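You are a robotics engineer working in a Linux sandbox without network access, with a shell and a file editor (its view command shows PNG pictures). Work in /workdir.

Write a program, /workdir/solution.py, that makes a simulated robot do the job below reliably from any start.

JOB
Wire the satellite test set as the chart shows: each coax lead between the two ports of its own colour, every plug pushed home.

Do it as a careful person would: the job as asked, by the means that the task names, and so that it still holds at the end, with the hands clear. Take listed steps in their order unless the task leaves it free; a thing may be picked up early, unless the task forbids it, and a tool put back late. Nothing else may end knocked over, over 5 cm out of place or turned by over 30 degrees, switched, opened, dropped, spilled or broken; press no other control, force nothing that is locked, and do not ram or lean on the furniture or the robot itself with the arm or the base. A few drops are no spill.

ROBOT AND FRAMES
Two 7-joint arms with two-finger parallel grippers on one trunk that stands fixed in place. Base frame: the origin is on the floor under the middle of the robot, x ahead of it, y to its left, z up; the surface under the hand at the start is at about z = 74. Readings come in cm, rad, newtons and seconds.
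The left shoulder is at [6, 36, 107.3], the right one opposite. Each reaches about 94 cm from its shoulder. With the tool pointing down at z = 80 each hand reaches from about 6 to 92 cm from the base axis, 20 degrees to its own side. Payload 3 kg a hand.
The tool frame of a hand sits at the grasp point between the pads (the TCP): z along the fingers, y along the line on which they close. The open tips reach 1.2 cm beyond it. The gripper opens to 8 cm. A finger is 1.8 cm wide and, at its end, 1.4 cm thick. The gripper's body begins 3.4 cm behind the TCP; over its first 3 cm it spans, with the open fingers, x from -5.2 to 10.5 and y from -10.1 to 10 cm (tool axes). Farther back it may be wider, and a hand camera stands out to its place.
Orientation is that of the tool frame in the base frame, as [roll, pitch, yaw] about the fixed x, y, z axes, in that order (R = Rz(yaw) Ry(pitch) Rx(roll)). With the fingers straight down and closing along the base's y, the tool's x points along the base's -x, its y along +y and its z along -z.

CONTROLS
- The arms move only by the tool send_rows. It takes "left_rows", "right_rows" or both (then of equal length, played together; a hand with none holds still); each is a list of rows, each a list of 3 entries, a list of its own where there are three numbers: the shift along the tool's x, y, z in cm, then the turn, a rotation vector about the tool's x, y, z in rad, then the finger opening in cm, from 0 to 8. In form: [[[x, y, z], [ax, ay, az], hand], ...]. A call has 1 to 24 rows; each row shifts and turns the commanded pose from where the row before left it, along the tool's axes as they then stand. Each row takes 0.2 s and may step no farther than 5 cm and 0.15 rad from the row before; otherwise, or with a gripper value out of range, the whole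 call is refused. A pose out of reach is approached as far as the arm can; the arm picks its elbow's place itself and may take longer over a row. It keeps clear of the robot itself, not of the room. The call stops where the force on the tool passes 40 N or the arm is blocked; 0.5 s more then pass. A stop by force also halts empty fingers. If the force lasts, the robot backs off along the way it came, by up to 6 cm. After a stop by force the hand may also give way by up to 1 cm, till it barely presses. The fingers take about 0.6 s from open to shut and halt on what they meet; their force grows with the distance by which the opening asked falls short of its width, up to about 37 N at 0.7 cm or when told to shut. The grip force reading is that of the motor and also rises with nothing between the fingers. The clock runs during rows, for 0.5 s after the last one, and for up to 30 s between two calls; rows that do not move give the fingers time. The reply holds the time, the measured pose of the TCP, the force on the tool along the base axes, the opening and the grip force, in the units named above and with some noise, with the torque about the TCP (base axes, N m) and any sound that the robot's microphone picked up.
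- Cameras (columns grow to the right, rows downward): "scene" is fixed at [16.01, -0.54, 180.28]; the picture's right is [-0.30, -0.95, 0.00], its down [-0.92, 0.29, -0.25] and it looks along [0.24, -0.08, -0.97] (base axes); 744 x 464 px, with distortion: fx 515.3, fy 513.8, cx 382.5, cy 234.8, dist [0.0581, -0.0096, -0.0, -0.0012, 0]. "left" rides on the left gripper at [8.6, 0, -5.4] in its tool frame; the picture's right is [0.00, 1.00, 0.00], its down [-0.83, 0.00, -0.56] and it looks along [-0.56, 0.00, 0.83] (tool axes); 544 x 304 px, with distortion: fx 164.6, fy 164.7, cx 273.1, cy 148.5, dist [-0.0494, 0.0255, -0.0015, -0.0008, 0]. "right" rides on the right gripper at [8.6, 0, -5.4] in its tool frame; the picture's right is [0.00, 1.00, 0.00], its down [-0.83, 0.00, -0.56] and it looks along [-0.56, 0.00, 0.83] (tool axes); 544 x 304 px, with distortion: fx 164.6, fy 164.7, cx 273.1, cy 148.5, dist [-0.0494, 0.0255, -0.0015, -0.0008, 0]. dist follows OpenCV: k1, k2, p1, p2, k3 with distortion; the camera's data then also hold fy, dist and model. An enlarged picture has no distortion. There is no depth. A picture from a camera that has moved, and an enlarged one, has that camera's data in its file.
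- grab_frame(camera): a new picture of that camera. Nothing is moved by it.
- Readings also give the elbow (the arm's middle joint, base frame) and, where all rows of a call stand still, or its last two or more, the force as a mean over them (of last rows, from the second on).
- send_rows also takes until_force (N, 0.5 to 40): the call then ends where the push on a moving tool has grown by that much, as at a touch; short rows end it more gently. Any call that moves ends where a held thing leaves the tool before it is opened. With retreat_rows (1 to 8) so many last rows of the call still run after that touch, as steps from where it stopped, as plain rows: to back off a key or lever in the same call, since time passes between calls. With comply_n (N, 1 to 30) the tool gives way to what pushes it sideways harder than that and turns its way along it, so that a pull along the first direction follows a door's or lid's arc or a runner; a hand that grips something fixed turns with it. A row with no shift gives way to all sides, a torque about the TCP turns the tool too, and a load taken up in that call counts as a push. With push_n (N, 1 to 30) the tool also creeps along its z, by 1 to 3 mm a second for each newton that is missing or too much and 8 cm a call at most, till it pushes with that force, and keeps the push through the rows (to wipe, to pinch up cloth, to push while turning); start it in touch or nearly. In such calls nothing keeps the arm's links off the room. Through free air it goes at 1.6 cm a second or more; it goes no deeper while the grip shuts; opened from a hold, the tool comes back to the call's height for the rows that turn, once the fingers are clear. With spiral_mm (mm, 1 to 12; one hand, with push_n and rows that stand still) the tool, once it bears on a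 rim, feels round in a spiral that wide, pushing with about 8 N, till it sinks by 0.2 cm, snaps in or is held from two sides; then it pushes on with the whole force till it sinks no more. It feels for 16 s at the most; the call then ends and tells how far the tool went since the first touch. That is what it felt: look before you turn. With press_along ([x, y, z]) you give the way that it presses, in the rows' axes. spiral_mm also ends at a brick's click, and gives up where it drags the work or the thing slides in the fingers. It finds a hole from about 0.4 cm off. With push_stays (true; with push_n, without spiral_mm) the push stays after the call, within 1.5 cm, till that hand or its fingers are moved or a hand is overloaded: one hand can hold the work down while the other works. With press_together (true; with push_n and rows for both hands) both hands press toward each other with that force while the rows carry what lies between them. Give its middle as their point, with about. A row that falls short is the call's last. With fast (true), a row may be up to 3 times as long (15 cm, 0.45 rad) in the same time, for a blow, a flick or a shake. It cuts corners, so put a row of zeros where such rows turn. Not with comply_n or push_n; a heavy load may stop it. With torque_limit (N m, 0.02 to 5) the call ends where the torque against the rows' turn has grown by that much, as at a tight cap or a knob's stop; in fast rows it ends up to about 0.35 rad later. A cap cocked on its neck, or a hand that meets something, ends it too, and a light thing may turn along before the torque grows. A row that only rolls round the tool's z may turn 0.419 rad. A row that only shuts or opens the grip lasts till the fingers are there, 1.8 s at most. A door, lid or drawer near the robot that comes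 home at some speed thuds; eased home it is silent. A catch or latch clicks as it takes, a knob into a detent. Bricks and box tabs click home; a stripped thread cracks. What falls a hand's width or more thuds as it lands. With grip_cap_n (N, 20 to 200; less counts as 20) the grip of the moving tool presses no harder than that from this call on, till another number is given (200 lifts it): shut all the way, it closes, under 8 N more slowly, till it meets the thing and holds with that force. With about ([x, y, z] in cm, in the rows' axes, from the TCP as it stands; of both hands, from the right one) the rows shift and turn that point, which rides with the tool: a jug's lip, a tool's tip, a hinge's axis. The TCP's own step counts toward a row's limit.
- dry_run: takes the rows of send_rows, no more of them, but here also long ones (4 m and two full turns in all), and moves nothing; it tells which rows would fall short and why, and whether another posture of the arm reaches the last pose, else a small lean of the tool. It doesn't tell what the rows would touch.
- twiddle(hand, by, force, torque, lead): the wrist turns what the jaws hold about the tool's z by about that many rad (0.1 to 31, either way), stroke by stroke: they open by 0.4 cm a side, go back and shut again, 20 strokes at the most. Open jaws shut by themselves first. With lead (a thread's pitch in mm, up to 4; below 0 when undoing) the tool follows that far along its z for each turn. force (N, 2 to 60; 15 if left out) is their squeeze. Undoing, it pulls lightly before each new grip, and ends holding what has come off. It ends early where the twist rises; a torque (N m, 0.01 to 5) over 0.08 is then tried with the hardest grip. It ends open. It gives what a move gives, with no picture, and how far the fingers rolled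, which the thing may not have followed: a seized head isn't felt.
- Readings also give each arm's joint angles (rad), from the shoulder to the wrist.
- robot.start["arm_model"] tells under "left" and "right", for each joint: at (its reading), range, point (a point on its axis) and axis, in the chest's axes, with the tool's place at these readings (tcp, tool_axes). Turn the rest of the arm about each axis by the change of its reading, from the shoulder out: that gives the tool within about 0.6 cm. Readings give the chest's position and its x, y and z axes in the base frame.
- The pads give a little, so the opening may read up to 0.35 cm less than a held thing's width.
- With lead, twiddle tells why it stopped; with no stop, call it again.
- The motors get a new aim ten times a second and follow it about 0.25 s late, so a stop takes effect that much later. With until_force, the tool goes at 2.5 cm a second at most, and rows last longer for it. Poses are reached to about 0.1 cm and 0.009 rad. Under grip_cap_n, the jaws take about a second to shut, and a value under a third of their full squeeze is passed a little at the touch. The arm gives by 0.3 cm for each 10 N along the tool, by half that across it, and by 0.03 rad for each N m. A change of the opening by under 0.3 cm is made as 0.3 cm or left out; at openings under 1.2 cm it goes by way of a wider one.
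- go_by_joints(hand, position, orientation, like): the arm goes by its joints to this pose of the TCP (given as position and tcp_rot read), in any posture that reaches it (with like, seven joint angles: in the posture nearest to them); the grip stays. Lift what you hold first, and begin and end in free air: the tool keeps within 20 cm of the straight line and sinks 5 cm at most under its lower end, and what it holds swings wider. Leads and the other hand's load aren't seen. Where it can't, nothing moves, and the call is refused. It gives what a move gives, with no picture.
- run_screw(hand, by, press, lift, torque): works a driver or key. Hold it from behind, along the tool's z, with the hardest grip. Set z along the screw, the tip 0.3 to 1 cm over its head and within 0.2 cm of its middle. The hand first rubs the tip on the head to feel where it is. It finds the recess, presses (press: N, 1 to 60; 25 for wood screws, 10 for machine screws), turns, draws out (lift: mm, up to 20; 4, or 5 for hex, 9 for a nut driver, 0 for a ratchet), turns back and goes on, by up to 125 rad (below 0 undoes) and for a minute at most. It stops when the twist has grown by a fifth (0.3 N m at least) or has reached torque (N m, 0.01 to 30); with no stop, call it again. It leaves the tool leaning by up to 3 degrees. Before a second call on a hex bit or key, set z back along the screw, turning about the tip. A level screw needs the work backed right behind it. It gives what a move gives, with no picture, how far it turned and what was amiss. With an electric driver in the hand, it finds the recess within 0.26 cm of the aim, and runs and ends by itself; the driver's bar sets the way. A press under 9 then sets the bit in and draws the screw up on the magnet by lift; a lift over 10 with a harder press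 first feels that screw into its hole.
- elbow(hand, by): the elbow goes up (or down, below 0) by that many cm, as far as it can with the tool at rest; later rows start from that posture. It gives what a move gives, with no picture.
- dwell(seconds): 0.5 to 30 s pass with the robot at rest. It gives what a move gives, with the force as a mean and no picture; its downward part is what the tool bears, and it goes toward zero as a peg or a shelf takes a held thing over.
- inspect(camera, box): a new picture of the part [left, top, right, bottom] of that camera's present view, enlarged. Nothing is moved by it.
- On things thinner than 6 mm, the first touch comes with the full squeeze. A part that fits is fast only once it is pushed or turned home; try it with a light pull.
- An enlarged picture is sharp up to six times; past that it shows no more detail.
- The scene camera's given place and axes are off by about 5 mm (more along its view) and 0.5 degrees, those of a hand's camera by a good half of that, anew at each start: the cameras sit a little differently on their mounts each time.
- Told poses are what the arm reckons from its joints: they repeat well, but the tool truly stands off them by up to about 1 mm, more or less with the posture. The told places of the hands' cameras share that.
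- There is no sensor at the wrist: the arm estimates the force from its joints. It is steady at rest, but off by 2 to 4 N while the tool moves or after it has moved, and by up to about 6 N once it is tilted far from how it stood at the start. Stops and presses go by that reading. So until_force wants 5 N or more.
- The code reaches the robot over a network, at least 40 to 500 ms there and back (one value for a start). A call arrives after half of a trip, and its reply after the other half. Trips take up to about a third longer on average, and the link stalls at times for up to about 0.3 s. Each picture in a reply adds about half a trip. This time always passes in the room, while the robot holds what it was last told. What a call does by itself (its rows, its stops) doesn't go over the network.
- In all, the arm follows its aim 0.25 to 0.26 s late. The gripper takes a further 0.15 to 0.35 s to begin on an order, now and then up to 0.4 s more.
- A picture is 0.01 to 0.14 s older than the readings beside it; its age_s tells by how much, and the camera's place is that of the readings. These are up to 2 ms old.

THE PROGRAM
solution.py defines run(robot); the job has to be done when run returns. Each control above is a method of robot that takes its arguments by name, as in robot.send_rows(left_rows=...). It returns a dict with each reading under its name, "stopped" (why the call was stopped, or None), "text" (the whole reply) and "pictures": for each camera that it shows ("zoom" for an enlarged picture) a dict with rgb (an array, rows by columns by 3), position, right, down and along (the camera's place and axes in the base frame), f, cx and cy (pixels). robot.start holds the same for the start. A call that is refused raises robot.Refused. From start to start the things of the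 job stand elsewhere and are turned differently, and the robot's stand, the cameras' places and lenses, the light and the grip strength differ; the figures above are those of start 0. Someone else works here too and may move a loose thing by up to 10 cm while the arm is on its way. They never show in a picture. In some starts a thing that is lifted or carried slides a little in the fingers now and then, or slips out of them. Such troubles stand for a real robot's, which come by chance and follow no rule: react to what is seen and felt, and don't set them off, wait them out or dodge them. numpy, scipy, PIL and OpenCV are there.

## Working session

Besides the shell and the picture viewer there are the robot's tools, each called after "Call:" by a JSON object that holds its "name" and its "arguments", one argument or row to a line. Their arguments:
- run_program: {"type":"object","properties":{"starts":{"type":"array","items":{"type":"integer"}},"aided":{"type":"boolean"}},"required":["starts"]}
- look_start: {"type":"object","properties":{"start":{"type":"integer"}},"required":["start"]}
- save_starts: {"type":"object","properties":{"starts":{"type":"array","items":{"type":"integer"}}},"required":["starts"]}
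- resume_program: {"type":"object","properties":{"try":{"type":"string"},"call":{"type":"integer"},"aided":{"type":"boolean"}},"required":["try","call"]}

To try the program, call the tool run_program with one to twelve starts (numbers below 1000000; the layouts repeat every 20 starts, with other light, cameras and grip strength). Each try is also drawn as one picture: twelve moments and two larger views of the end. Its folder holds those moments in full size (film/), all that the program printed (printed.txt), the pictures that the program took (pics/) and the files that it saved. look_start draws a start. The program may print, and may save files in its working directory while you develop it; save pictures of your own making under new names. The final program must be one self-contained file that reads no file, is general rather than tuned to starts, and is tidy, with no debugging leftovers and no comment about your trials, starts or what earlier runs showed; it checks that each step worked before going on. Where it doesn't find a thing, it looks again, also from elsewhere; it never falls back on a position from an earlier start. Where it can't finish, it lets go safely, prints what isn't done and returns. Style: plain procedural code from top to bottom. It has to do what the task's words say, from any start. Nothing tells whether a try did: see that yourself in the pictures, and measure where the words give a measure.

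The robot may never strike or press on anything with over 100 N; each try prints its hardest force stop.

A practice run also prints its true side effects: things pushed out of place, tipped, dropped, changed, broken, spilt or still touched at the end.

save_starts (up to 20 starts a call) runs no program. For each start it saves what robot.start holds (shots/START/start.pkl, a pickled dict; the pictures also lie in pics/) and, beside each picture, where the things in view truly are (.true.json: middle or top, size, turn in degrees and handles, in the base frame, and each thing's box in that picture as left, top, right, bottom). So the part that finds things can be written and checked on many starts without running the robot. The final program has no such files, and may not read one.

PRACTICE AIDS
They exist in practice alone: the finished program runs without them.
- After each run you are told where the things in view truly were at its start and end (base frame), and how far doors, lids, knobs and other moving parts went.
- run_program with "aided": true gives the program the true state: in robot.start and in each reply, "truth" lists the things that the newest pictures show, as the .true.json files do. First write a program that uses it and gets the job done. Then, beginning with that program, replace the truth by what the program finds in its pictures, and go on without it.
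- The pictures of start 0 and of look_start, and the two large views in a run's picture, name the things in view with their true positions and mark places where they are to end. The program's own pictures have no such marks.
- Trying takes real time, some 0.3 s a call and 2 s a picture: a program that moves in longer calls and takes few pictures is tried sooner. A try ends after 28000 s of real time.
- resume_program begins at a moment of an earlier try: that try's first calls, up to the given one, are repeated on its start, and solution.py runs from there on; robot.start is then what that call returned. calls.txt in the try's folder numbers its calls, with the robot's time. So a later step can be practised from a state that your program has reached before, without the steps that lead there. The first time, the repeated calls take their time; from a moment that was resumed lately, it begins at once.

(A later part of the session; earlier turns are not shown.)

View /tmp/m41.png

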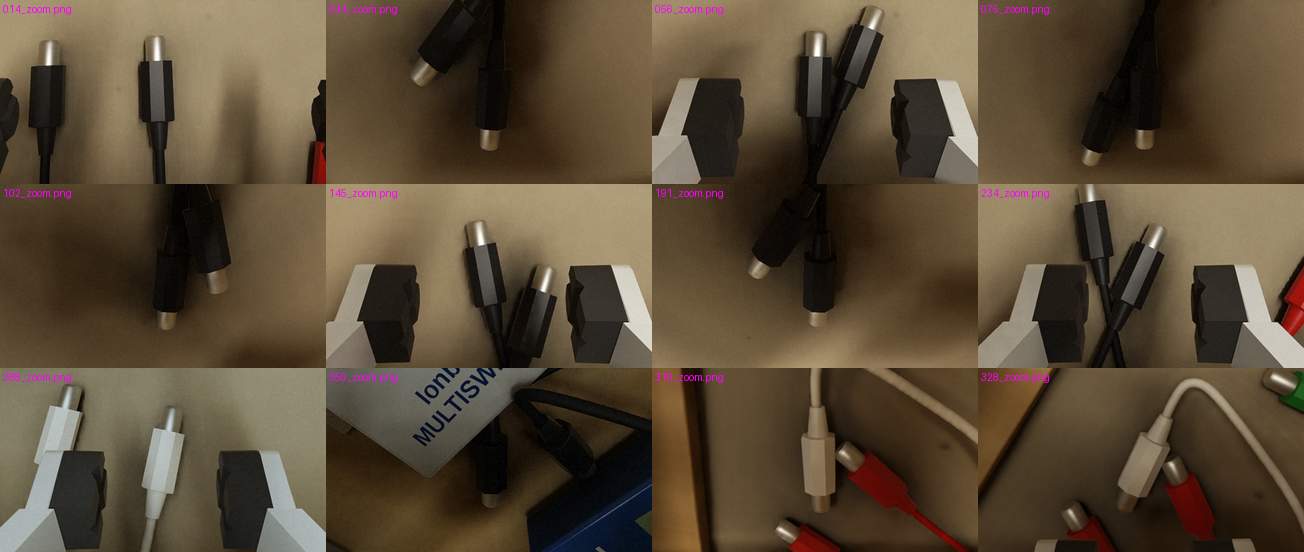

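```bash
cd /workdir && cat mk.sh && wc -l src/*.py && cat src/a_head.py src/b_vision.py
```

```text
#!/bin/bash
cd /workdir; cat src/a_head.py src/b_vision.py src/c_arm.py src/d_task.py > clean.py; cat clean.py src/z_debug.py $@ > solution.py; python -c "import solution"
  113 src/a_head.py
  395 src/b_vision.py
  290 src/c_arm.py
  601 src/d_task.py
  129 src/z_debug.py
 1528 total
"""Wires the satellite test set: each coax lead between the two ports of its own colour.

One hand picks a plug off the table and lifts it till the lead hangs free, the other hand takes the
hanging plug, and then each hand measures its plug and its port and pushes the plug home.
Lengths are in cm; angles are in degrees where they are written as numbers.
"""
import cv2
import numpy as np
from scipy.optimize import linear_sum_assignment
from scipy.spatial.transform import Rotation

HANDS = ('left', 'right')
OTHER = {'left': 'right', 'right': 'left'}
UP = np.array([0.0, 0.0, 1.0])
TABLE = 74.0

# The test set in the board's own frame: boxes as (lower corner, upper corner), and the ports of each device.
BOARD_BOXES = [((-13.3, -18.8, 70), (13.3, 18.8, 75.2)), ((-4.6, 9.0, 70), (10.7, 15.6, 80.2)),
               ((-10.9, 9.3, 70), (-4.6, 15.3, 81.3)), ((1.9, -15.3, 70), (10.9, 0.5, 77.7)),
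               ((-10.9, -13.7, 70), (-4.0, 0.7, 78.1))]
CONVERTER_PORTS = [(x, 11.25, 80.2) for x in (-2.33, 1.27, 4.87, 8.47)]
SWITCH_PORTS = [(7.8, y, 77.7) for y in (-2.15, -5.75, -9.35, -12.95)]
METER_PORT, OUT_PORT = (-8.0, -1.55, 78.1), (3.8, -12.95, 77.7)
PORTS = np.array(CONVERTER_PORTS + SWITCH_PORTS + [METER_PORT, OUT_PORT])
PORT_CIRCLES = [(0.516, 0), (0.57, 0), (1.205, -0.05), (1.26, -0.05)]      # radius and height: hole, rim, ring, outline

# The bench in the board's frame: the corners of its top, and the boxes that the walls and the far corner take up.
BENCH = np.array([(-22.5, -64.0), (48.0, 59.0)])
ROOM_BOXES = [((-200, 59, 0), (200, 200, 300)), ((48, -200, 0), (200, 200, 300)), ((33, 37, 0), (60, 60, 88))]

# The chart in its own frame, from the middle of its foot: its lean, and how far up its face each colour is drawn.
CHART_LEAN = 28.0
CHART_ROWS = {'yellow': 7.9, 'red': 12.1, 'green': 16.3, 'black': 20.5}

# A plug, measured from its shoulder (where the metal barrel leaves the body) toward its tip.
BARREL, BODY, BOOT = 1.1, 2.43, 1.14
FLAT = 0.693
LEAD_SPAN = 32.0        # the two ends of a lead are kept within this distance
OVER_LEADS = 100.0      # a height that clears the arches of the wired leads

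state = {}


def unit(v):
    return v / np.linalg.norm(v, axis=-1, keepdims=True)


def dot(a, b):
    return (a * b).sum(-1)


def heading(azimuth):
    a = np.radians(azimuth)
    return np.stack([np.cos(a), np.sin(a), np.zeros_like(a)], -1)


def azimuth_of(v):
    return np.degrees(np.arctan2(v[1], v[0]))


def placed(points, place):
    """Base-frame places of points of a thing that stands at (x, y, yaw); place may be a batch."""
    place = np.asarray(place, float)[..., None, :]
    c, s = np.cos(np.radians(place[..., 2])), np.sin(np.radians(place[..., 2]))
    x, y, z = np.moveaxis(np.asarray(points, float), -1, 0)
    return np.stack([place[..., 0] + c * x - s * y, place[..., 1] + s * x + c * y, z + 0 * c], -1)


def local(points, place):
    """Base-frame points in the frame of a thing that stands at (x, y, yaw)."""
    return (points - [place[0], place[1], 0]) @ np.column_stack([heading(place[2]), heading(place[2] + 90), UP])


def on_board(x, y, z):
    return placed([(x, y, z)], state['board'])[0]


def box_distance(points, low, high):
    beyond = np.maximum(np.array(low) - points, points - np.array(high))
    return np.linalg.norm(np.maximum(beyond, 0), axis=-1) + np.minimum(beyond.max(-1), 0)


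def clearance(points):
    """The distance of each point from the test set, the plugs in it, the chart and the walls."""
    by_board, by_chart = local(points, state['board']), local(points, state['chart'])
    lean = np.radians(CHART_LEAN)
    off_face = (by_chart[..., 2] - TABLE) * np.sin(lean) - by_chart[..., 0] * np.cos(lean)
    gaps = [box_distance(by_board, *box) for box in BOARD_BOXES + ROOM_BOXES]
    gaps += [box_distance(points, port - 0.7, port + [0.7, 0.7, BODY + BOOT]) for port in state['home'].values()]
    gaps.append(np.maximum(off_face, box_distance(by_chart, (0, -21, 0), (19.3, 21, 100.5))) - 0.5)
    return np.min(gaps, 0)


def grid(*axes):
    return np.stack(np.meshgrid(*axes, indexing='ij'), -1).reshape(-1, len(axes))


def maximise(score, start, spread, rounds=10, count=150):
    """Cross-entropy search for the best-scoring parameters near start; returns them and their score."""
    rng = np.random.default_rng(0)
    best, spread = np.array(start, float), np.array(spread, float)
    mean, shape, best_score = best, np.eye(len(best)), -np.inf
    for _ in range(rounds):
        steps = rng.standard_normal((count, len(best))) @ shape.T
        tries = np.vstack([mean + steps * spread, best])
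        scores = score(tries)
        best, best_score = tries[scores.argmax()], scores.max()
        elite = steps[np.argsort(-scores[:-1])[:count // 7]]
        mean = mean + elite.mean(0) * spread
        shape = np.linalg.cholesky(0.8 * elite.T @ elite / len(elite) + 0.2 * shape @ shape.T)
    return best, best_score


# ---------------------------------------------------------------- reading pictures

def project(shot, points):
    d = points - shot['position']
    depth = np.maximum(d @ shot['along'], 0.5)
    x, y = d @ shot['right'] / depth, d @ shot['down'] / depth
    if shot.get('dist') is not None:
        k1, k2, p1, p2, k3 = shot['dist']
        r2 = np.minimum(x * x + y * y, 5.0)
        gain = 1 + r2 * (k1 + r2 * (k2 + r2 * k3))
        x, y = x * gain + 2 * p1 * x * y + p2 * (r2 + 2 * x * x), y * gain + 2 * p2 * x * y + p1 * (r2 + 2 * y * y)
    return np.stack([shot['cx'] + shot['f'] * x, shot['cy'] + shot.get('fy', shot['f']) * y], -1)


def sample(image, pixels):
    """Values of the image at an (n, m, 2) array of pixels."""
    pixels = pixels.astype(np.float32)
    return np.concatenate([cv2.remap(image, pixels[i:i + 30000], None, cv2.INTER_LINEAR, borderMode=cv2.BORDER_REPLICATE)
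                           for i in range(0, len(pixels), 30000)])


def layer(shot, name, blur):
    """The blurred picture as it is ('rgb'), or as one value that is about 1 higher on a thing of that colour."""
    if (name, blur) not in shot:
        image = cv2.GaussianBlur(shot['rgb'].astype(np.float32), (0, 0), blur)
        r, g, b = cv2.split(np.log(image + 14))
        high, low = np.maximum(np.maximum(r, g), b), np.minimum(np.minimum(r, g), b)
        shot[name, blur] = {'rgb': image, 'dark': -high / 0.6,
                            'red': (r - np.maximum(g, b)) / 0.6,
                            'green': (g - np.maximum(r, b)) / 0.35,
                            'yellow': (np.minimum(r, g) - b - 0.7 * np.abs(r - g)) / 0.5,
                            'black': (-high - 0.9 * (high - low)) / 0.7,
                            'white': low / 0.3}[name]
    return shot[name, blur]


def blur_for(shot, point, size):
    """The blur, in pixels, that matches a size in cm at that point."""
    return max(0.7, round(size * shot['f'] / max((point - shot['position']) @ shot['along'], 1.0), 1))


def project_edges(shot, points, outward):
    """The pixels and the outward directions in the picture of model edges, given as points with outward directions."""
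    at = project(shot, points)
    return at, unit(project(shot, points + 0.02 * outward) - at + 1e-9)


def step_across(shot, name, points, outward, blur):
    """Inner minus outer value of a layer across model edges."""
    at, out = project_edges(shot, points, outward)
    image = layer(shot, name, blur)
    return sample(image, at - 1.2 * blur * out) - sample(image, at + 1.2 * blur * out)


def contrast_across(shot, points, outward, blur):
    """How strong the picture's edges are across model edges, whatever their colours: about 0 to 1."""
    return np.log1p(np.linalg.norm(step_across(shot, 'rgb', points, outward, blur), axis=-1) / 15) / 2.5


def agreement_with(shot, points, outward, blur):
    """How well the picture's edges, however faint, run along model edges: from -1 (across them) to 1."""
    if ('slant', blur) not in shot:
        r, g, b = cv2.split(np.log(layer(shot, 'rgb', blur) + 14))
        image = cv2.merge([(r + g + b) / 3, 1.5 * (r - g), 1.5 * (g - b)])
        dx, dy = [cv2.Sobel(image, -1, *order) * blur / 8 for order in ((1, 0), (0, 1))]
        xx, yy, xy = dot(dx, dx), dot(dy, dy), dot(dx, dy)
        shot['slant', blur] = cv2.merge([xx - yy, 2 * xy]) / (xx + yy + 0.03 ** 2)[..., None]
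    at, out = project_edges(shot, points, outward)
    x, y = out[..., 0], out[..., 1]
    return dot(sample(shot['slant', blur], at), np.stack([x * x - y * y, 2 * x * y], -1))


def ring_points(radius, count):
    return radius * heading(np.arange(count) * 360 / count)


def disc_contrast(shot, name, centres, inner, outer):
    """How far a layer is higher at the inner offsets around each of the centres than at the outer ones."""
    image = layer(shot, name, 0.7)
    flat = centres.reshape(-1, 1, 3)
    inside = sample(image, project(shot, flat + inner)).mean(1, keepdims=True)
    return np.clip(inside - sample(image, project(shot, flat + outer)), -1, 1).mean(1).reshape(centres.shape[:-1])


def locate_board(shots):
    """The board's (x, y, yaw) and its score, from the dark holes of its ten ports."""
    xs, ys = np.arange(20, 90, 0.25), np.arange(-50, 60, 0.25)
    maps = {}
    for z in set(PORTS[:, 2]):
        spots = grid(xs, ys, [z]).reshape(len(xs), len(ys), 3)
        holes = sum(disc_contrast(shot, 'dark', spots, np.zeros((1, 3)), ring_points(0.85, 6)) for shot in shots)
        maps[z] = cv2.GaussianBlur(holes / len(shots), (0, 0), 1.0)

    def score(places):
        at = (placed(PORTS, places)[..., 1::-1] - [ys[0], xs[0]]) / 0.25
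        return sum(sample(maps[z], at[:, PORTS[:, 2] == z]).sum(1) for z in maps) / len(PORTS)

    places = grid(np.arange(36, 72, 0.4), np.arange(-30, 36, 0.4), np.arange(-20, 21, 2.0))
    return maximise(score, places[score(places).argmax()], [0.2, 0.2, 1.0])


def pair_ports(shots, board):
    """For each colour, the port that the left hand serves and the one that the right hand serves."""
    ports = placed(PORTS, board)
    colours = list(CHART_ROWS)
    match = np.array([sum(disc_contrast(shot, colour, ports, ring_points(0.88, 8), ring_points(1.6, 8)) for shot in shots)
                      for colour in colours])
    converter = linear_sum_assignment(match[:, :4], maximize=True)[1]
    switch = linear_sum_assignment(match[:, 4:8], maximize=True)[1]
    pairs = {colours[i]: {'left': ports[converter[i]], 'right': ports[4 + switch[i]]} for i in np.argsort(switch)}
    pairs['white'] = {'left': ports[8], 'right': ports[9]}
    return pairs


def locate_chart(shots, board):
    """The (x, y, yaw) of the chart's foot and its score, from the coloured discs drawn on it and from its rim."""
    slope = np.array([np.sin(np.radians(CHART_LEAN)), 0, np.cos(np.radians(CHART_LEAN))])
    around = np.array([(0, 0), (-2, 0), (2, 0), (0, 2.1)])

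    def score(places):
        total = 0
        for colour, height in CHART_ROWS.items():
            marks = [TABLE * UP + (height + up) * slope + [0, side * (5.05 + out), 0] for side in (-1, 1) for up, out in around]
            points = placed(marks, places)
            for shot in shots:
                values = sample(layer(shot, colour, 1.5), project(shot, points)).reshape(-1, 2, 4)
                total = total + np.clip(values[..., :1] - values[..., 1:], -1, 1).mean((1, 2))
        return total / len(CHART_ROWS) / len(shots)

    rim = [TABLE * UP + [0, y, 0] for y in np.linspace(-20, 20, 21)]
    rim += [TABLE * UP + up * slope + [0, y, 0] for y in (-21, 21) for up in np.linspace(1, 15, 6)]
    outward = np.array([-slope] * 21 + [[0, -1, 0]] * 6 + [[0, 1, 0]] * 6)

    def score_with_rim(places):
        steps = [step_across(shot, 'white', placed(rim, places), outward, 2.0) for shot in shots]
        return score(places) + np.clip(steps, -0.5, 0.5).mean((0, 2))

    places = grid(board[0] + np.arange(12, 36, 1.0), board[1] + np.arange(-26, 27, 1.0), np.arange(-30, 31, 6.0))
    places = places[score(places).argmax()] + grid(np.arange(-1.5, 1.6, 0.3), np.arange(-1, 1.1, 0.5), np.arange(-16, 17, 1.0))
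    return maximise(score_with_rim, places[score_with_rim(places).argmax()], [0.2, 0.3, 1.0], 5)


def locate_port(shot, guess):
    """The middle of the port near guess, from the circles of its hole, rim and ring, and how clearly the hole shows."""
    rays = ring_points(1.0, 36)
    circles = np.vstack([radius * rays + height * UP for radius, height in PORT_CIRCLES])
    view = unit(guess - shot['position'])
    across = unit(np.cross(view, UP))
    axes = np.array([across, np.cross(view, across), view])

    def hole(shifts, blur):
        step = step_across(shot, 'dark', (guess + shifts @ axes)[:, None] + circles[:len(rays)], rays, blur)
        return (step / (abs(step) + 0.5)).mean(1)

    def edges(shifts, blur):
        outward = np.tile(rays, (len(PORT_CIRCLES), 1))
        return contrast_across(shot, (guess + shifts @ axes)[:, None] + circles, outward, blur).mean(1)

    shifts = grid(np.arange(-1, 1.01, 0.05), np.arange(-1, 1.01, 0.05), [-0.5, 0, 0.5])
    best = shifts[(hole(shifts, 3.0) + edges(shifts, 3.0)).argmax()]
    for blur, spread in ((1.5, [0.03, 0.03, 0.5]), (0.8, [0.01, 0.01, 0.15])):
        best, _ = maximise(lambda shifts: edges(shifts, blur), best, spread)
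    return guess + best @ axes, hole(best[None], 1.0)[0]


def port_stands_open(shot, port):
    """Whether the port's rim shows all round; a plug in the port hides it."""
    rays, steps = ring_points(1.0, 36), np.arange(-0.7, 0.71, 0.025)
    rims = port + grid(steps, steps, [0])[:, None] + PORT_CIRCLES[1][0] * rays
    return agreement_with(shot, rims, rays, blur_for(shot, port, 0.03)).mean(1).max() > 0.65


def plug_stands_proud(shot, port):
    """Whether the near side of the port's rim shows under its plug; a plug that is home hides it."""
    blur, steps = blur_for(shot, port, 0.03), np.arange(-0.8, 0.81, 0.025)
    rays = heading(azimuth_of(shot['position'] - port) + np.arange(-120, 121, 10.0))
    radius, height = PORT_CIRCLES[-1]
    centres = port + grid(steps, steps, [0])
    outlines = centres[:, None] + radius * rays + height * UP
    centre = centres[(contrast_across(shot, outlines, rays, blur) + agreement_with(shot, outlines, rays, blur)).mean(1).argmax()]
    near = rays[5:-5]
    rims = centre + np.arange(0.48, 0.62, 0.02)[:, None, None] * near
    return (contrast_across(shot, rims, near, blur) * agreement_with(shot, rims, near, blur)).mean(1).max() > 0.3


def plug_edges(held):
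    """Edge points of a plug, one a row: the place along its axis, the angle round it (0 faces the viewer), the radius,
    the shape there (0 round, 1 on a face of the body, 2 on a ridge), the outward direction (along the axis and
    sideways), and the part of the coloured outline that it belongs to (0 for none). A held plug has its sides partly
    hidden by the fingers."""
    rows = [(-s, 86, FLAT, 2, 0, 1, 1) for s in np.linspace(0.12, 0.85 if held else BODY - 0.25, 6)]
    rows += [(-s, 22, FLAT, 2, 0, 1, 0) for s in np.linspace(0.15, BODY - 0.25, 4)]
    rows += [(-BODY - BOOT * t, 88, 0.43 - 0.135 * t, 0, 0, 1, 2) for t in (0.2, 0.45, 0.7, 0.9)]
    rows += [(-BODY - BOOT - s, 90, 0.2, 0, 0, 1, 2) for s in ((0.3,) if held else (0.3, 0.7, 1.1, 1.5))]
    rows += [(s, 87, 0.445, 0, 0, 1, 0) for s in (0.15, 0.35, 0.55, 0.8)]
    rows += [(BARREL, angle, 0.34, 0, 1, 0, 0) for angle in (10, 35)]
    rows += [(0, angle, FLAT, 1, 1, 0, 3) for angle in (6, 18, 30, 48, 60)]
    rows += [(-BODY, angle, 0.63, 1, -1, 0, angle > 40) for angle in (15, 50, 62)]
    rows += [(-BODY - BOOT, angle, 0.295, 0, -1, 0, 0) for angle in (12, 35, 55)]
    rows = np.array(rows, float)
    return np.vstack([rows, rows * [1, -1, 1, 1, 1, -1, -1]])


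def plug_points(shot, edges, shoulders, axes, rolls):
    """Where these edge points lie, and their outward directions, for each of the poses."""
    side = unit(np.cross(axes, shoulders - shot['position']))
    basis = np.stack([axes, side, np.cross(axes, side)], 1)
    along, angle, radius, shape = edges[:, :4].T
    tip_shows = dot(axes, shoulders - shot['position'])[:, None] < 0
    angle = np.where(tip_shows & (along == BARREL), 180 - angle, angle)
    off_ridge = (angle - rolls[:, None]) % 45 - 22.5
    angle = np.radians(angle - off_ridge * (shape == 2))
    radius = radius / np.cos(np.radians((22.5 - abs(off_ridge) * (shape == 1)) * (shape > 0)))
    places = np.stack([along + 0 * angle, radius * np.sin(angle), radius * np.cos(angle)], -1)
    return shoulders[:, None] + places @ basis, edges[:, 4:6] @ basis[:, :2]


def tint_score(shot, colour, shoulders, axes, blur, held=False, strict=False):
    """For each pose, how well the lead's colour ends at the plug's outline; if strict, at its weakest part.
    A white plug in the shade of the hand may be darker than what is behind it."""
    edges = plug_edges(held)
    edges = edges[edges[:, 6] != 0]
    step = step_across(shot, colour, *plug_points(shot, edges, shoulders, axes, np.zeros(len(axes))), blur)
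    step = (abs(step) if held and colour == 'white' else step) / (abs(step) + 0.4)
    parts = np.where(abs(edges[:, 6]) == 1, edges[:, 6], abs(edges[:, 6])) * strict
    return np.min([step[:, parts == part].mean(1) for part in set(parts)], 0)


def edge_score(shot, shoulders, axes, rolls, blur, held=False):
    """For each pose, how well the picture's edges lie on those of the plug."""
    return contrast_across(shot, *plug_points(shot, plug_edges(held), shoulders, axes, rolls), blur).mean(1)


def outline_score(shot, shoulders, axes, blur):
    """For each pose, how well the picture's edges run along the plug's ends and along each of its sides."""
    edges = plug_edges(False)
    edges = edges[abs(edges[:, 1]) != 22]
    match = agreement_with(shot, *plug_points(shot, edges, shoulders, axes, np.zeros(len(axes))), blur)
    parts = edges[:, 5] * (1 + (edges[:, 0] < -BODY))
    sides = np.array([match[:, parts == part].mean(1) for part in (-2, -1, 1, 2)])
    return (match[:, parts == 0].mean(1) + 2 * sides.mean(0) + sides.min(0)) / 4


def held_score(shot, colour, shoulders, axes, rolls, blur):
    """For each pose, how well a plug between the fingers fits the picture."""
    edges = plug_edges(True)
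    ends = agreement_with(shot, *plug_points(shot, edges[edges[:, 4] != 0], shoulders, axes, rolls), blur).mean(1)
    tint = tint_score(shot, colour, shoulders, axes, blur, True)
    return ends + edge_score(shot, shoulders, axes, rolls, blur, True) + 0.4 * tint


def refine_plug(shot, colour, shoulder, axis, normal, spread, held=False):
    """Fits a plug's pose to the picture; returns its shoulder, its axis (toward the tip) and the score.
    spread tells how far it may lie off: along, sideways, along normal, and turned sideways and toward normal."""
    side = unit(np.cross(normal, axis))
    basis = np.array([axis, side, np.cross(axis, side)])
    spread = np.array(spread, float) * [1, 1, 1, np.pi / 180, np.pi / 180]

    def poses(x):
        axes = unit(axis + x[:, 3:5] @ basis[1:])
        return shoulder + x[:, :3] @ basis + 1.5 * (axes - axis), axes

    def score(x, blur, tint):
        if not tint:
            fit = edge_score(shot, *poses(x), x[:, 5], blur, held)
        elif held:
            fit = held_score(shot, colour, *poses(x), x[:, 5], blur)
        else:
            fit = edge_score(shot, *poses(x), x[:, 5], blur) + tint * tint_score(shot, colour, *poses(x), blur)
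        return fit - 0.001 * ((x[:, :5] / np.maximum(spread, 1e-9)) ** 2).sum(1)

    best = np.zeros(6)
    for size, share, tint in ((0.1, 1.0, 0.6), (0.04, 0.4, 0.2), (0.02, 0.15, 0)):
        blur = blur_for(shot, shoulder, size)
        best, sharpness = maximise(lambda x: score(x, blur, tint), best, share * np.r_[spread, 20])
    shoulders, axes = poses(best[None])
    whole, weakest = [tint_score(shot, colour, shoulders, axes, blur_for(shot, shoulder, 0.05), held, strict)[0]
                      for strict in (False, not held)]
    return shoulders[0], axes[0], (sharpness + whole + 2 * weakest) / 4


def spot_plugs(shot, colour, middles, axes, count):
    """The few best rough matches, as (shoulder, axis), among plugs whose body has one of these middles and axes."""
    blur = blur_for(shot, middles.mean(0), 0.13)
    view = unit(middles.mean(0) - shot['position'])
    across = unit(np.cross(view, shot['down']))
    circle = ring_points(1.0, 6)[:, :2] @ np.array([across, np.cross(view, across)])
    stands_out = disc_contrast(shot, colour, middles, 0.35 * circle, 1.6 * circle)
    middles = middles[np.argsort(-stands_out)[:20000 // len(axes)]]
    middles, axes = np.repeat(middles, len(axes), 0), np.tile(axes, (len(middles), 1))
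    scores = tint_score(shot, colour, middles + BODY / 2 * axes, axes, blur)
    found = []
    for _ in range(count):
        i = scores.argmax()
        found.append((middles[i] + BODY / 2 * axes[i], axes[i]))
        scores[np.linalg.norm(np.cross(middles - middles[i], view), axis=1) < 1.2] = -1
    return found


def resting_places(shot, centre, reach, raised):
    """Where, within reach of centre, the picture could show a lying plug: on the table, or raised on the test set."""
    spots = grid(*[np.arange(c - reach, c + reach + 0.1) for c in centre[:2]], [0])
    flat = local(spots, state['board'])[:, :2]
    tops = np.max([np.where(box_distance(flat, low[:2], high[:2]) < 0, high[2], TABLE) for low, high in BOARD_BOXES], 0)
    spots[:, 2] = tops + FLAT
    sight = spots + np.array([1, 2, 4, 7, 10, 14, 18])[:, None, None] * unit(shot['position'] - spots)
    keep = ((tops > TABLE) == raised) & (box_distance(flat, *BENCH) < -0.5) & (clearance(sight).min(0) > -0.3)
    keep &= np.linalg.norm(flat[:, None] - PORTS[:, :2], axis=-1).min(1) > PORT_CIRCLES[-1][0]
    return (spots[keep, None] + grid(*[np.linspace(-0.375, 0.375, 4)] * 2, [0])).reshape(-1, 3)


def lying_plugs(shot, colour, places, count):
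    """The plugs that lie with their middles at some of these places, best first, as (shoulder, axis, score)."""
    spots = spot_plugs(shot, colour, places, heading(np.arange(0, 360, 12.0)), count) if len(places) else []
    fits = [refine_plug(shot, colour, shoulder, axis, UP, [0.2, 0.12, 0, 6, 0]) for shoulder, axis in spots]
    return sorted(fits, key=lambda fit: -fit[2])


def plugs_seen_closely(shot, colour, places, count):
    """The lying plugs in an enlarged picture; to score well, each has to show both its colour and its outline."""
    fits = []
    for shoulder, axis, _ in lying_plugs(shot, colour, places, count):
        seen = shoulder[None], axis[None], blur_for(shot, shoulder, 0.05)
        tint = (2 * tint_score(shot, colour, *seen) + tint_score(shot, colour, *seen, strict=True)) / 3
        fits.append((shoulder, axis, tint[0] * np.clip(outline_score(shot, *seen)[0] / 0.55, 0, 1)))
    return fits


def hanging_plug(shot, guess, radius):
    """The middle, axis and score of the plug that hangs within radius of guess. Its distance is only rough."""
    distance = np.linalg.norm(guess - shot['position'])
    view = (guess - shot['position']) / distance
    across = unit(np.cross(view, UP))
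    upward = np.cross(across, view)

    def poses(x):
        middles = shot['position'] + (distance * view + x[:, :2] @ [across, upward]) * (1 + x[:, 2:3] / distance)
        axes = unit(x[:, 3:5] @ [across, np.cross(UP, across)] - UP)
        return middles + BODY / 2 * axes, axes

    def outline(x, size):
        shoulders, axes = poses(x)
        return outline_score(shot, shoulders, axes, blur_for(shot, guess, size)) - 0.15 * (1 + axes[:, 2])

    fits, steps = [], np.arange(-radius, radius + 0.1, 0.25)
    for depth, away in ((-radius / 2, 0), (0, 0), (radius / 2, 0), (0, -0.9), (0, 0.9)):
        tries = grid(steps, steps, [depth], np.linspace(-1, 1, 11), [away])
        scores = outline(tries, 0.12)
        for _ in range(3):
            best = tries[scores.argmax()]
            scores[np.linalg.norm(tries[:, :2] - best[:2], axis=1) < 0.8] = -1
            fits.append(maximise(lambda x: outline(x, 0.07), best, [0.12, 0.25, 1.0, 0.1, 0.3], 8, 100))
    best, quality = max(fits, key=lambda fit: fit[1])
    best = np.r_[best, 0]
    for size, share in ((0.04, 1.0), (0.02, 0.4)):
        best, _ = maximise(lambda x: edge_score(shot, *poses(x), x[:, 5], blur_for(shot, guess, size)), best,
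                           share * np.array([0.04, 0.06, 0.4, 0.03, 0.12, 25]))
    shoulders, axes = poses(best[None])
    return shoulders[0] - BODY / 2 * axes[0], axes[0], quality


def fit_held_plug(shot, colour, shoulder, axis, closing):
    """The shoulder, axis and score of a plug that was last known at this pose, between fingers that close along closing."""
    normal = np.cross(axis, closing)
    tries = grid(np.arange(-1.5, 1.6, 0.1), np.arange(-0.9, 1, 0.3), np.radians(np.arange(-24, 25, 8.0)), [0, 22.5])
    axes = np.cos(tries[:, 2:3]) * axis + np.sin(tries[:, 2:3]) * normal
    shoulders = shoulder + tries[:, :2] @ [axis, normal] + 1.6 * (axes - axis)
    i = (held_score(shot, colour, shoulders, axes, tries[:, 3], 3.0) - 0.3 * tries[:, 2] ** 2 - 0.1 * abs(tries[:, 0])).argmax()
    fits = [refine_plug(shot, colour, *start, normal, [0.1, 0.06, 0.3, 1.5, 7], True)
            for start in ((shoulder, axis), (shoulders[i], axes[i]))]
    rolls = np.arange(-20, 25, 5.0)
    return max(fits, key=lambda fit: held_score(shot, colour, *np.repeat([[fit[0]], [fit[1]]], len(rolls), 1), rolls, 1.0).max())


def camera_offset(shot, hand):
    """How far the hand's camera sits off its given place (tool axes), from the outline of the finger pads."""
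    rows = [(0.9, y, 0.94, 0, 0, 1) for y in np.linspace(0.2, 0.75, 5)]
    rows += [(-0.6, y, -0.6, -1, 0, 0) for y in np.linspace(0.2, 0.7, 5)]
    rows += [(0.9, 0.91, z, 0, 1, 0) for z in np.linspace(-0.4, 0.8, 5)]
    rows += [(x, 0.91, -0.6, 0, 1, 0) for x in (-0.3, 0.15, 0.6)]
    rows += [(-0.9, 0.1, z, 0, -1, 0) for z in np.linspace(-0.2, 1.0, 6)]
    rows = np.array(rows) + [-0.05, opening(hand) / 2, 0.07, 0, 0, 0]
    rows = np.vstack([rows, rows * [1, -1, 1, 1, -1, 1]])
    p, R = pose(hand)

    def score(offsets, blur):
        step = step_across(shot, 'dark', p + (rows[:, :3] - offsets[:, None]) @ R.T, rows[:, 3:] @ R.T, blur)
        return (step / (abs(step) + 1)).mean(1)

    best = np.zeros(3)
    for blur, spread in ((1.5, 0.3), (0.7, 0.06)):
        best, quality = maximise(lambda x: score(x, blur), best, [spread] * 3)
    return best if quality > 0.3 else np.zeros(3)
```

```bash
cd /workdir && cat src/c_arm.py
```

```text
# ---------------------------------------------------------------- the arms and the room they have

SHOULDER = np.array([6.0, -36.0, 107.3])
UPPER_ARM, ELBOW_OFFSET, FOREARM, WRIST_OFFSET, TOOL_LENGTH = 31.6, 8.25, 38.4, 8.8, 20.7
JOINT_RANGE = np.array([[-2.86, 2.86], [-1.72, 1.72], [-2.86, 2.86], [0.11, 3.03], [-2.86, 2.86], [-0.57, 3.12], [-3.64, 2.07]])
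LINK_RADII = np.array([7.5, 7.5, 7.5, 7.5, 7.0, 7.0, 6.5, 6.0, 6.0, 6.0, 6.0, 5.5])

# The gripper in its tool frame: corners of the palm, of the block on its back and of the camera; and balls round them.
HAND_POINTS = np.vstack([grid([-2, 2], np.linspace(-10.1, 10.1, 11), [-3.45, -9.5]), grid([-5.2], [-1.6, 1.6], [-4.5, -8.1]),
                         [(x, y, z) for x, z in ((9.1, -4.8), (9.85, -5.8), (10.6, -6.8), (8.8, -8.1), (7.2, -6.1), (5, -9))
                          for y in (-1.25, 1.25)]])
HAND_BALLS = np.array([(0, y, -6.3) for y in (-7.5, -3.7, 0, 3.7, 7.5)] + [(8.9, 0, -6.4), (0, 0, -0.8)])
BALL_RADII = np.r_[LINK_RADII, [3.8] * 5, 2.3, 3.0]


def pose(hand):
    readings = state['readings']
    return np.array(readings[hand + '_position'], float), Rotation.from_euler('xyz', readings[hand + '_tcp_rot']).as_matrix()


def joints(hand):
    return np.array(state['readings'][hand + '_joint angles'], float)


def opening(hand):
    return state['readings'][hand + '_gripper_width']


def leaning(azimuth, tilt):
    """The tool's axes with its camera side toward azimuth and the hand leant that way by tilt from upright."""
    h, c, s = heading(azimuth), np.cos(np.radians(tilt)), np.sin(np.radians(tilt))
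    x, z = c * h - s * UP, -c * UP - s * h
    return np.column_stack([x, np.cross(z, x), z])


def turn_onto(a, b):
    """The smallest rotation that takes direction a to direction b."""
    return Rotation.align_vectors([b], [a])[0].as_matrix()


def turned(a, b, angle):
    c, s = np.cos(angle)[..., None], np.sin(angle)[..., None]
    return c * a + s * b, c * b - s * a


def mirror(hand):
    return np.array([1.0, -1.0 if hand == 'left' else 1.0, 1.0])


def chain(hand, q):
    """For rows of joint angles: the tool's places and axes, and the middles of the balls that cover the arm."""
    q = np.atleast_2d(q)
    ex, ey, ez = [np.tile(e, (len(q), 1)) for e in np.eye(3)]
    n1, a2 = turned(ex, ey, q[:, 0])
    a3, n2 = turned(ez, n1, q[:, 1])
    n3, a4 = turned(n2, a2, q[:, 2])
    a5, n5 = turned(a3, n3, q[:, 3])
    m5, a6 = turned(n5, a4, q[:, 4])
    z, x6 = turned(a5, m5, q[:, 5])
    x, y = turned(x6, a6, q[:, 6])
    top = SHOULDER + UPPER_ARM * a3
    elbow = top + ELBOW_OFFSET * n3
    root = elbow - ELBOW_OFFSET * n5
    wrist = root + FOREARM * a5
    flange = wrist - WRIST_OFFSET * x6
    m = mirror(hand)
    p, R = (flange + TOOL_LENGTH * z) * m, np.stack([x * m, y * m * m[1], z * m], -1)
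    links = np.stack([top, (top + SHOULDER) / 2, elbow + 4 * a4, elbow - 4 * a4, root, root + 12 * a5, root + 24 * a5 + 3 * a6,
                      wrist - 8 * a5 + 6 * a6, wrist + 7.5 * a6, wrist, flange - 2 * z, flange + 6 * z], 1) * m
    return p, R, np.concatenate([links, p[:, None] + HAND_BALLS @ R.transpose(0, 2, 1)], 1)


def postures(hand, p, R):
    """Joint angles, sampled over the last joint's range, that put the tool at this pose."""
    m = mirror(hand)
    x, y, z = R[:, 0] * m, R[:, 1] * m * m[1], R[:, 2] * m
    q7 = np.linspace(*JOINT_RANGE[6], 240)
    x6, _ = turned(x, y, -q7)
    span = p * m - TOOL_LENGTH * z + WRIST_OFFSET * x6 - SHOULDER
    l1, l2 = np.hypot(UPPER_ARM, ELBOW_OFFSET), np.hypot(FOREARM, ELBOW_OFFSET)
    found = []
    with np.errstate(invalid='ignore', divide='ignore'):
        q4 = (np.arctan(ELBOW_OFFSET / UPPER_ARM) + np.arctan(ELBOW_OFFSET / FOREARM)
              + np.arccos((dot(span, span) - l1 ** 2 - l2 ** 2) / (2 * l1 * l2)))
        along = UPPER_ARM * np.cos(q4) + ELBOW_OFFSET * np.sin(q4) + FOREARM
        across = ELBOW_OFFSET * np.cos(q4) - UPPER_ARM * np.sin(q4) - ELBOW_OFFSET
        dz, dx = span @ z, dot(span, x6)
        for flip in (1, -1):
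            q6 = (np.arctan2(-dx, dz) + flip * np.arccos(along / np.hypot(dx, dz)) + 1) % (2 * np.pi) - 1
            a5, m5 = turned(z, x6, -q6)
            n5 = (span - along[:, None] * a5) / across[:, None]
            a4 = np.cross(a5, n5)
            a3, n3 = turned(a5, n5, -q4)
            q5 = np.arctan2(dot(m5, a4), dot(m5, n5))
            for lean in (1, -1):
                q1 = np.arctan2(lean * a3[:, 1], lean * a3[:, 0])
                a2 = np.column_stack([-np.sin(q1), np.cos(q1), 0 * q1])
                q3 = np.arctan2(dot(a2, n3), dot(a2, a4))
                found.append(np.column_stack([q1, lean * np.arccos(a3[:, 2]), q3, q4, q5, q6, q7]))
        q = np.vstack(found)
        return q[((q > JOINT_RANGE[:, 0]) & (q < JOINT_RANGE[:, 1])).all(1)]


def shortfall(gaps, wanted):
    """A cost that starts where the least of the gaps falls under what is wanted and turns steep at a touch."""
    least = gaps.reshape(len(gaps), -1).min(1)
    return np.maximum(0, 1 - least / wanted) ** 2 * 2 + np.maximum(0, -least) * 30


def crowding(hand, q, other=None):
    """The cost of how near each posture brings the arm to things, to the trunk and to the other arm in its posture."""
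    p, R, balls = chain(hand, q)
    links = balls[:, :len(LINK_RADII)]
    cost = shortfall(clearance(p[:, None] + HAND_POINTS @ R.transpose(0, 2, 1)), 2.0)
    cost += shortfall(np.minimum(clearance(links), links[..., 2] - TABLE) - LINK_RADII, 4.0)
    cost += shortfall(box_distance(balls[:, 5:], (-30, -45, 0), (15, 45, 118)) - BALL_RADII[5:], 3.0)
    if other is not None:
        gaps = np.linalg.norm(balls[:, :, None] - chain(OTHER[hand], other)[2][0], axis=-1)
        cost += shortfall(gaps - BALL_RADII[:, None] - BALL_RADII - 1.0, 4.0)
    return cost


def strain(q):
    """The cost of each posture for being near the joints' ends, twisted or stretched."""
    room = np.minimum(q - JOINT_RANGE[:, 0], JOINT_RANGE[:, 1] - q)
    return (12 * (np.maximum(0, 0.4 - room) ** 2).sum(1) + 0.1 * (q[:, 2] ** 2 + q[:, 4] ** 2)
            + 5 * np.maximum(0, 0.8 - q[:, 3]) ** 2)


def easy_postures(hand, p, R, near, other, count):
    """The easiest few postures for this pose, if wanted close to another one, and their costs."""
    q = postures(hand, p, R)
    q = q[::1 + len(q) // 120]
    if not len(q):
        return q, np.zeros(0)
    cost = strain(q) + crowding(hand, q, other) + (0 if near is None else 0.2 * ((q - near) ** 2).sum(1))
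    order = np.argsort(cost)[:count]
    return q[order], cost[order]


def best_posture(hand, p, R, near=None, other=None):
    q, cost = easy_postures(hand, p, R, near, other, 1)
    return (q[0], cost[0]) if len(q) else (None, np.inf)


def tether(hand):
    """Where the other end of the lead in this hand is fast, if it is."""
    if not state['grip'][hand]:
        return None
    return pose(OTHER[hand])[0] if state['grip'][OTHER[hand]] else state['home'].get((state['lead'], OTHER[hand]))


def way_risk(hand, starts, ends):
    """The cost of the worst place on each straight way between postures."""
    way = (starts + np.linspace(0.1, 1, 10)[:, None, None] * (ends - starts)).reshape(-1, 7)
    places = chain(hand, way)[0]
    risk = crowding(hand, way, joints(OTHER[hand])) + shortfall(np.minimum(clearance(places), places[:, 2] - TABLE), 4.0)
    if tether(hand) is not None:
        risk += shortfall(LEAD_SPAN - np.linalg.norm(places - tether(hand), axis=1), 2.0)
    return risk.reshape(10, -1).max(0)


def plan_way(hand, p, R, near):
    """Postures that lead to this pose: just the last one, or one more where the straight way is not clear."""
    start = joints(hand)
    ends, cost = easy_postures(hand, p, R, start if near is None else near, joints(OTHER[hand]), 12)
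    if not len(ends):
        raise Setback(f'the {hand} hand cannot reach {p.round(1)}')
    risk = way_risk(hand, start, ends)
    i = (cost + risk).argmin()
    way, least = [ends[i]], risk[i]
    if least > 2:
        scatter = state['chance'].standard_normal((150, 7)) * np.linspace(0.1, 0.6, 150)[:, None]
        vias = np.clip((start + ends[i]) / 2 + scatter, JOINT_RANGE[:, 0] + 0.2, JOINT_RANGE[:, 1] - 0.2)
        risk = np.maximum(way_risk(hand, start, vias), way_risk(hand, vias, ends[i])) + 0.5 + (scatter ** 2).sum(1)
        risk += np.maximum(0, OVER_LEADS - chain(hand, vias)[0][:, 2])
        if risk.min() < least:
            way, least = [vias[risk.argmin()], ends[i]], risk.min()
    if least > 30 + crowding(hand, start, joints(OTHER[hand]))[0]:
        raise Setback(f'the {hand} hand has no clear way to {p.round(1)}')
    return way


# ---------------------------------------------------------------- moving and looking

class Setback(Exception):
    """A step did not work out; the job goes on from what the hands then hold."""
    hand = None         # the hand that has to let go of its plug first


class BadGrip(Setback):
    def __init__(self, hand):
        super().__init__(f'the plug in the {hand} hand could not be pushed home')
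        self.hand = hand


def take_readings(reply):
    state['readings'].update(reply)
    return reply


def move_hands(robot, goals, step=4.5, **limits):
    """Moves the tools together along straight lines to their goals, given for each hand as (place, axes)."""
    ways = {}
    for hand, (p, R) in goals.items():
        p0, R0 = pose(hand)
        ways[hand] = (p - p0) @ R0, Rotation.from_matrix(R0.T @ R).as_rotvec()
    count = int(np.ceil(max(max(np.linalg.norm(shift) / step, np.linalg.norm(turn) / 0.14, 1) for shift, turn in ways.values())))
    for first in range(0, count, 24):
        rows = {hand + '_rows': [[(shift @ Rotation.from_rotvec(turn * i / count).as_matrix() / count).tolist(),
                                  (turn / count).tolist(), state['width'][hand]] for i in range(first, min(first + 24, count))]
                for hand, (shift, turn) in ways.items()}
        reply = take_readings(robot.send_rows(**rows, **limits))
        if reply['stopped']:
            break
    return reply


def move(robot, hand, p=None, R=None, width=None, step=4.5, **limits):
    """Moves one tool along a straight line; what is not given stays as it is."""
    if width is not None:
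        state['width'][hand] = float(width)
    return move_hands(robot, {hand: (pose(hand)[0] if p is None else p, pose(hand)[1] if R is None else R)}, step, **limits)


def reach(robot, hand, p, R=None, width=None, step=4.5):
    """A straight move through free air that has to arrive."""
    reply = move(robot, hand, p, R, width, step)
    if np.linalg.norm(pose(hand)[0] - p) > 0.6:
        raise Setback(f"the {hand} hand was held up ({reply['stopped']})")


def swing(robot, hand, q, splits=2):
    """Goes straight to a posture by the joints, in shorter legs if the robot refuses the whole way."""
    p, R, _ = chain(hand, q)
    try:
        reply = take_readings(robot.go_by_joints(hand=hand, position=p[0].tolist(), like=q.tolist(),
                                                 orientation=Rotation.from_matrix(R[0]).as_euler('xyz').tolist()))
    except robot.Refused as refusal:
        if not splits:
            raise Setback(f'the {hand} arm did not move ({refusal})')
        swing(robot, hand, (joints(hand) + q) / 2, splits - 1)
        return swing(robot, hand, q, splits - 1)
    if np.linalg.norm(pose(hand)[0] - p[0]) > 1.0:
        raise Setback(f"the {hand} arm was held up ({reply['stopped']})")


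def travel(robot, hand, p, R, near=None):
    """Takes the tool to a pose by its joints, in a posture that is easy there and has a clear way."""
    for q in plan_way(hand, p, R, near):
        swing(robot, hand, q)


def as_shot(hand, picture):
    """A picture of a hand's camera with its data as arrays and its place corrected."""
    shot = {key: np.array(value) if isinstance(value, (list, tuple)) else value for key, value in picture.items()}
    shot['position'] = shot['position'] + pose(hand)[1] @ state['offset'][hand]
    return shot


def camera_now(hand):
    p, R = pose(hand)
    mount = state['mount'][hand]
    return dict(mount, position=p + R @ mount['position'], **{key: R @ mount[key] for key in ('right', 'down', 'along')})


def look(robot, hand):
    return as_shot(hand, robot.grab_frame(camera=hand)['pictures'][hand])


def look_closely(robot, hand, middle, radius):
    """An enlarged picture that covers a ball of this radius."""
    camera = camera_now(hand)
    height, width = camera['rgb'].shape[:2]
    axes = np.array([camera[key] for key in ('right', 'down', 'along')])
    pixels = project(camera, middle + radius * np.vstack([axes, -axes]))
    size = np.array([width, height]) * np.clip((np.ptp(pixels, axis=0) / [width, height]).max(), 1 / 6, 1)
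    low = np.clip((pixels.min(0) + pixels.max(0) - size) / 2, 0, [width, height] - size)
    return as_shot(hand, robot.inspect(camera=hand, box=[int(v) for v in (*low, *(low + size))])['pictures']['zoom'])


def calibrate(robot):
    for hand in HANDS:
        state['offset'][hand] = np.zeros(3)
        state['offset'][hand] = camera_offset(as_shot(hand, robot.start['pictures'][hand]), hand)
        shot, (p, R) = as_shot(hand, robot.start['pictures'][hand]), pose(hand)
        state['mount'][hand] = dict(shot, position=(shot['position'] - p) @ R,
                                    **{key: shot[key] @ R for key in ('right', 'down', 'along')})
```

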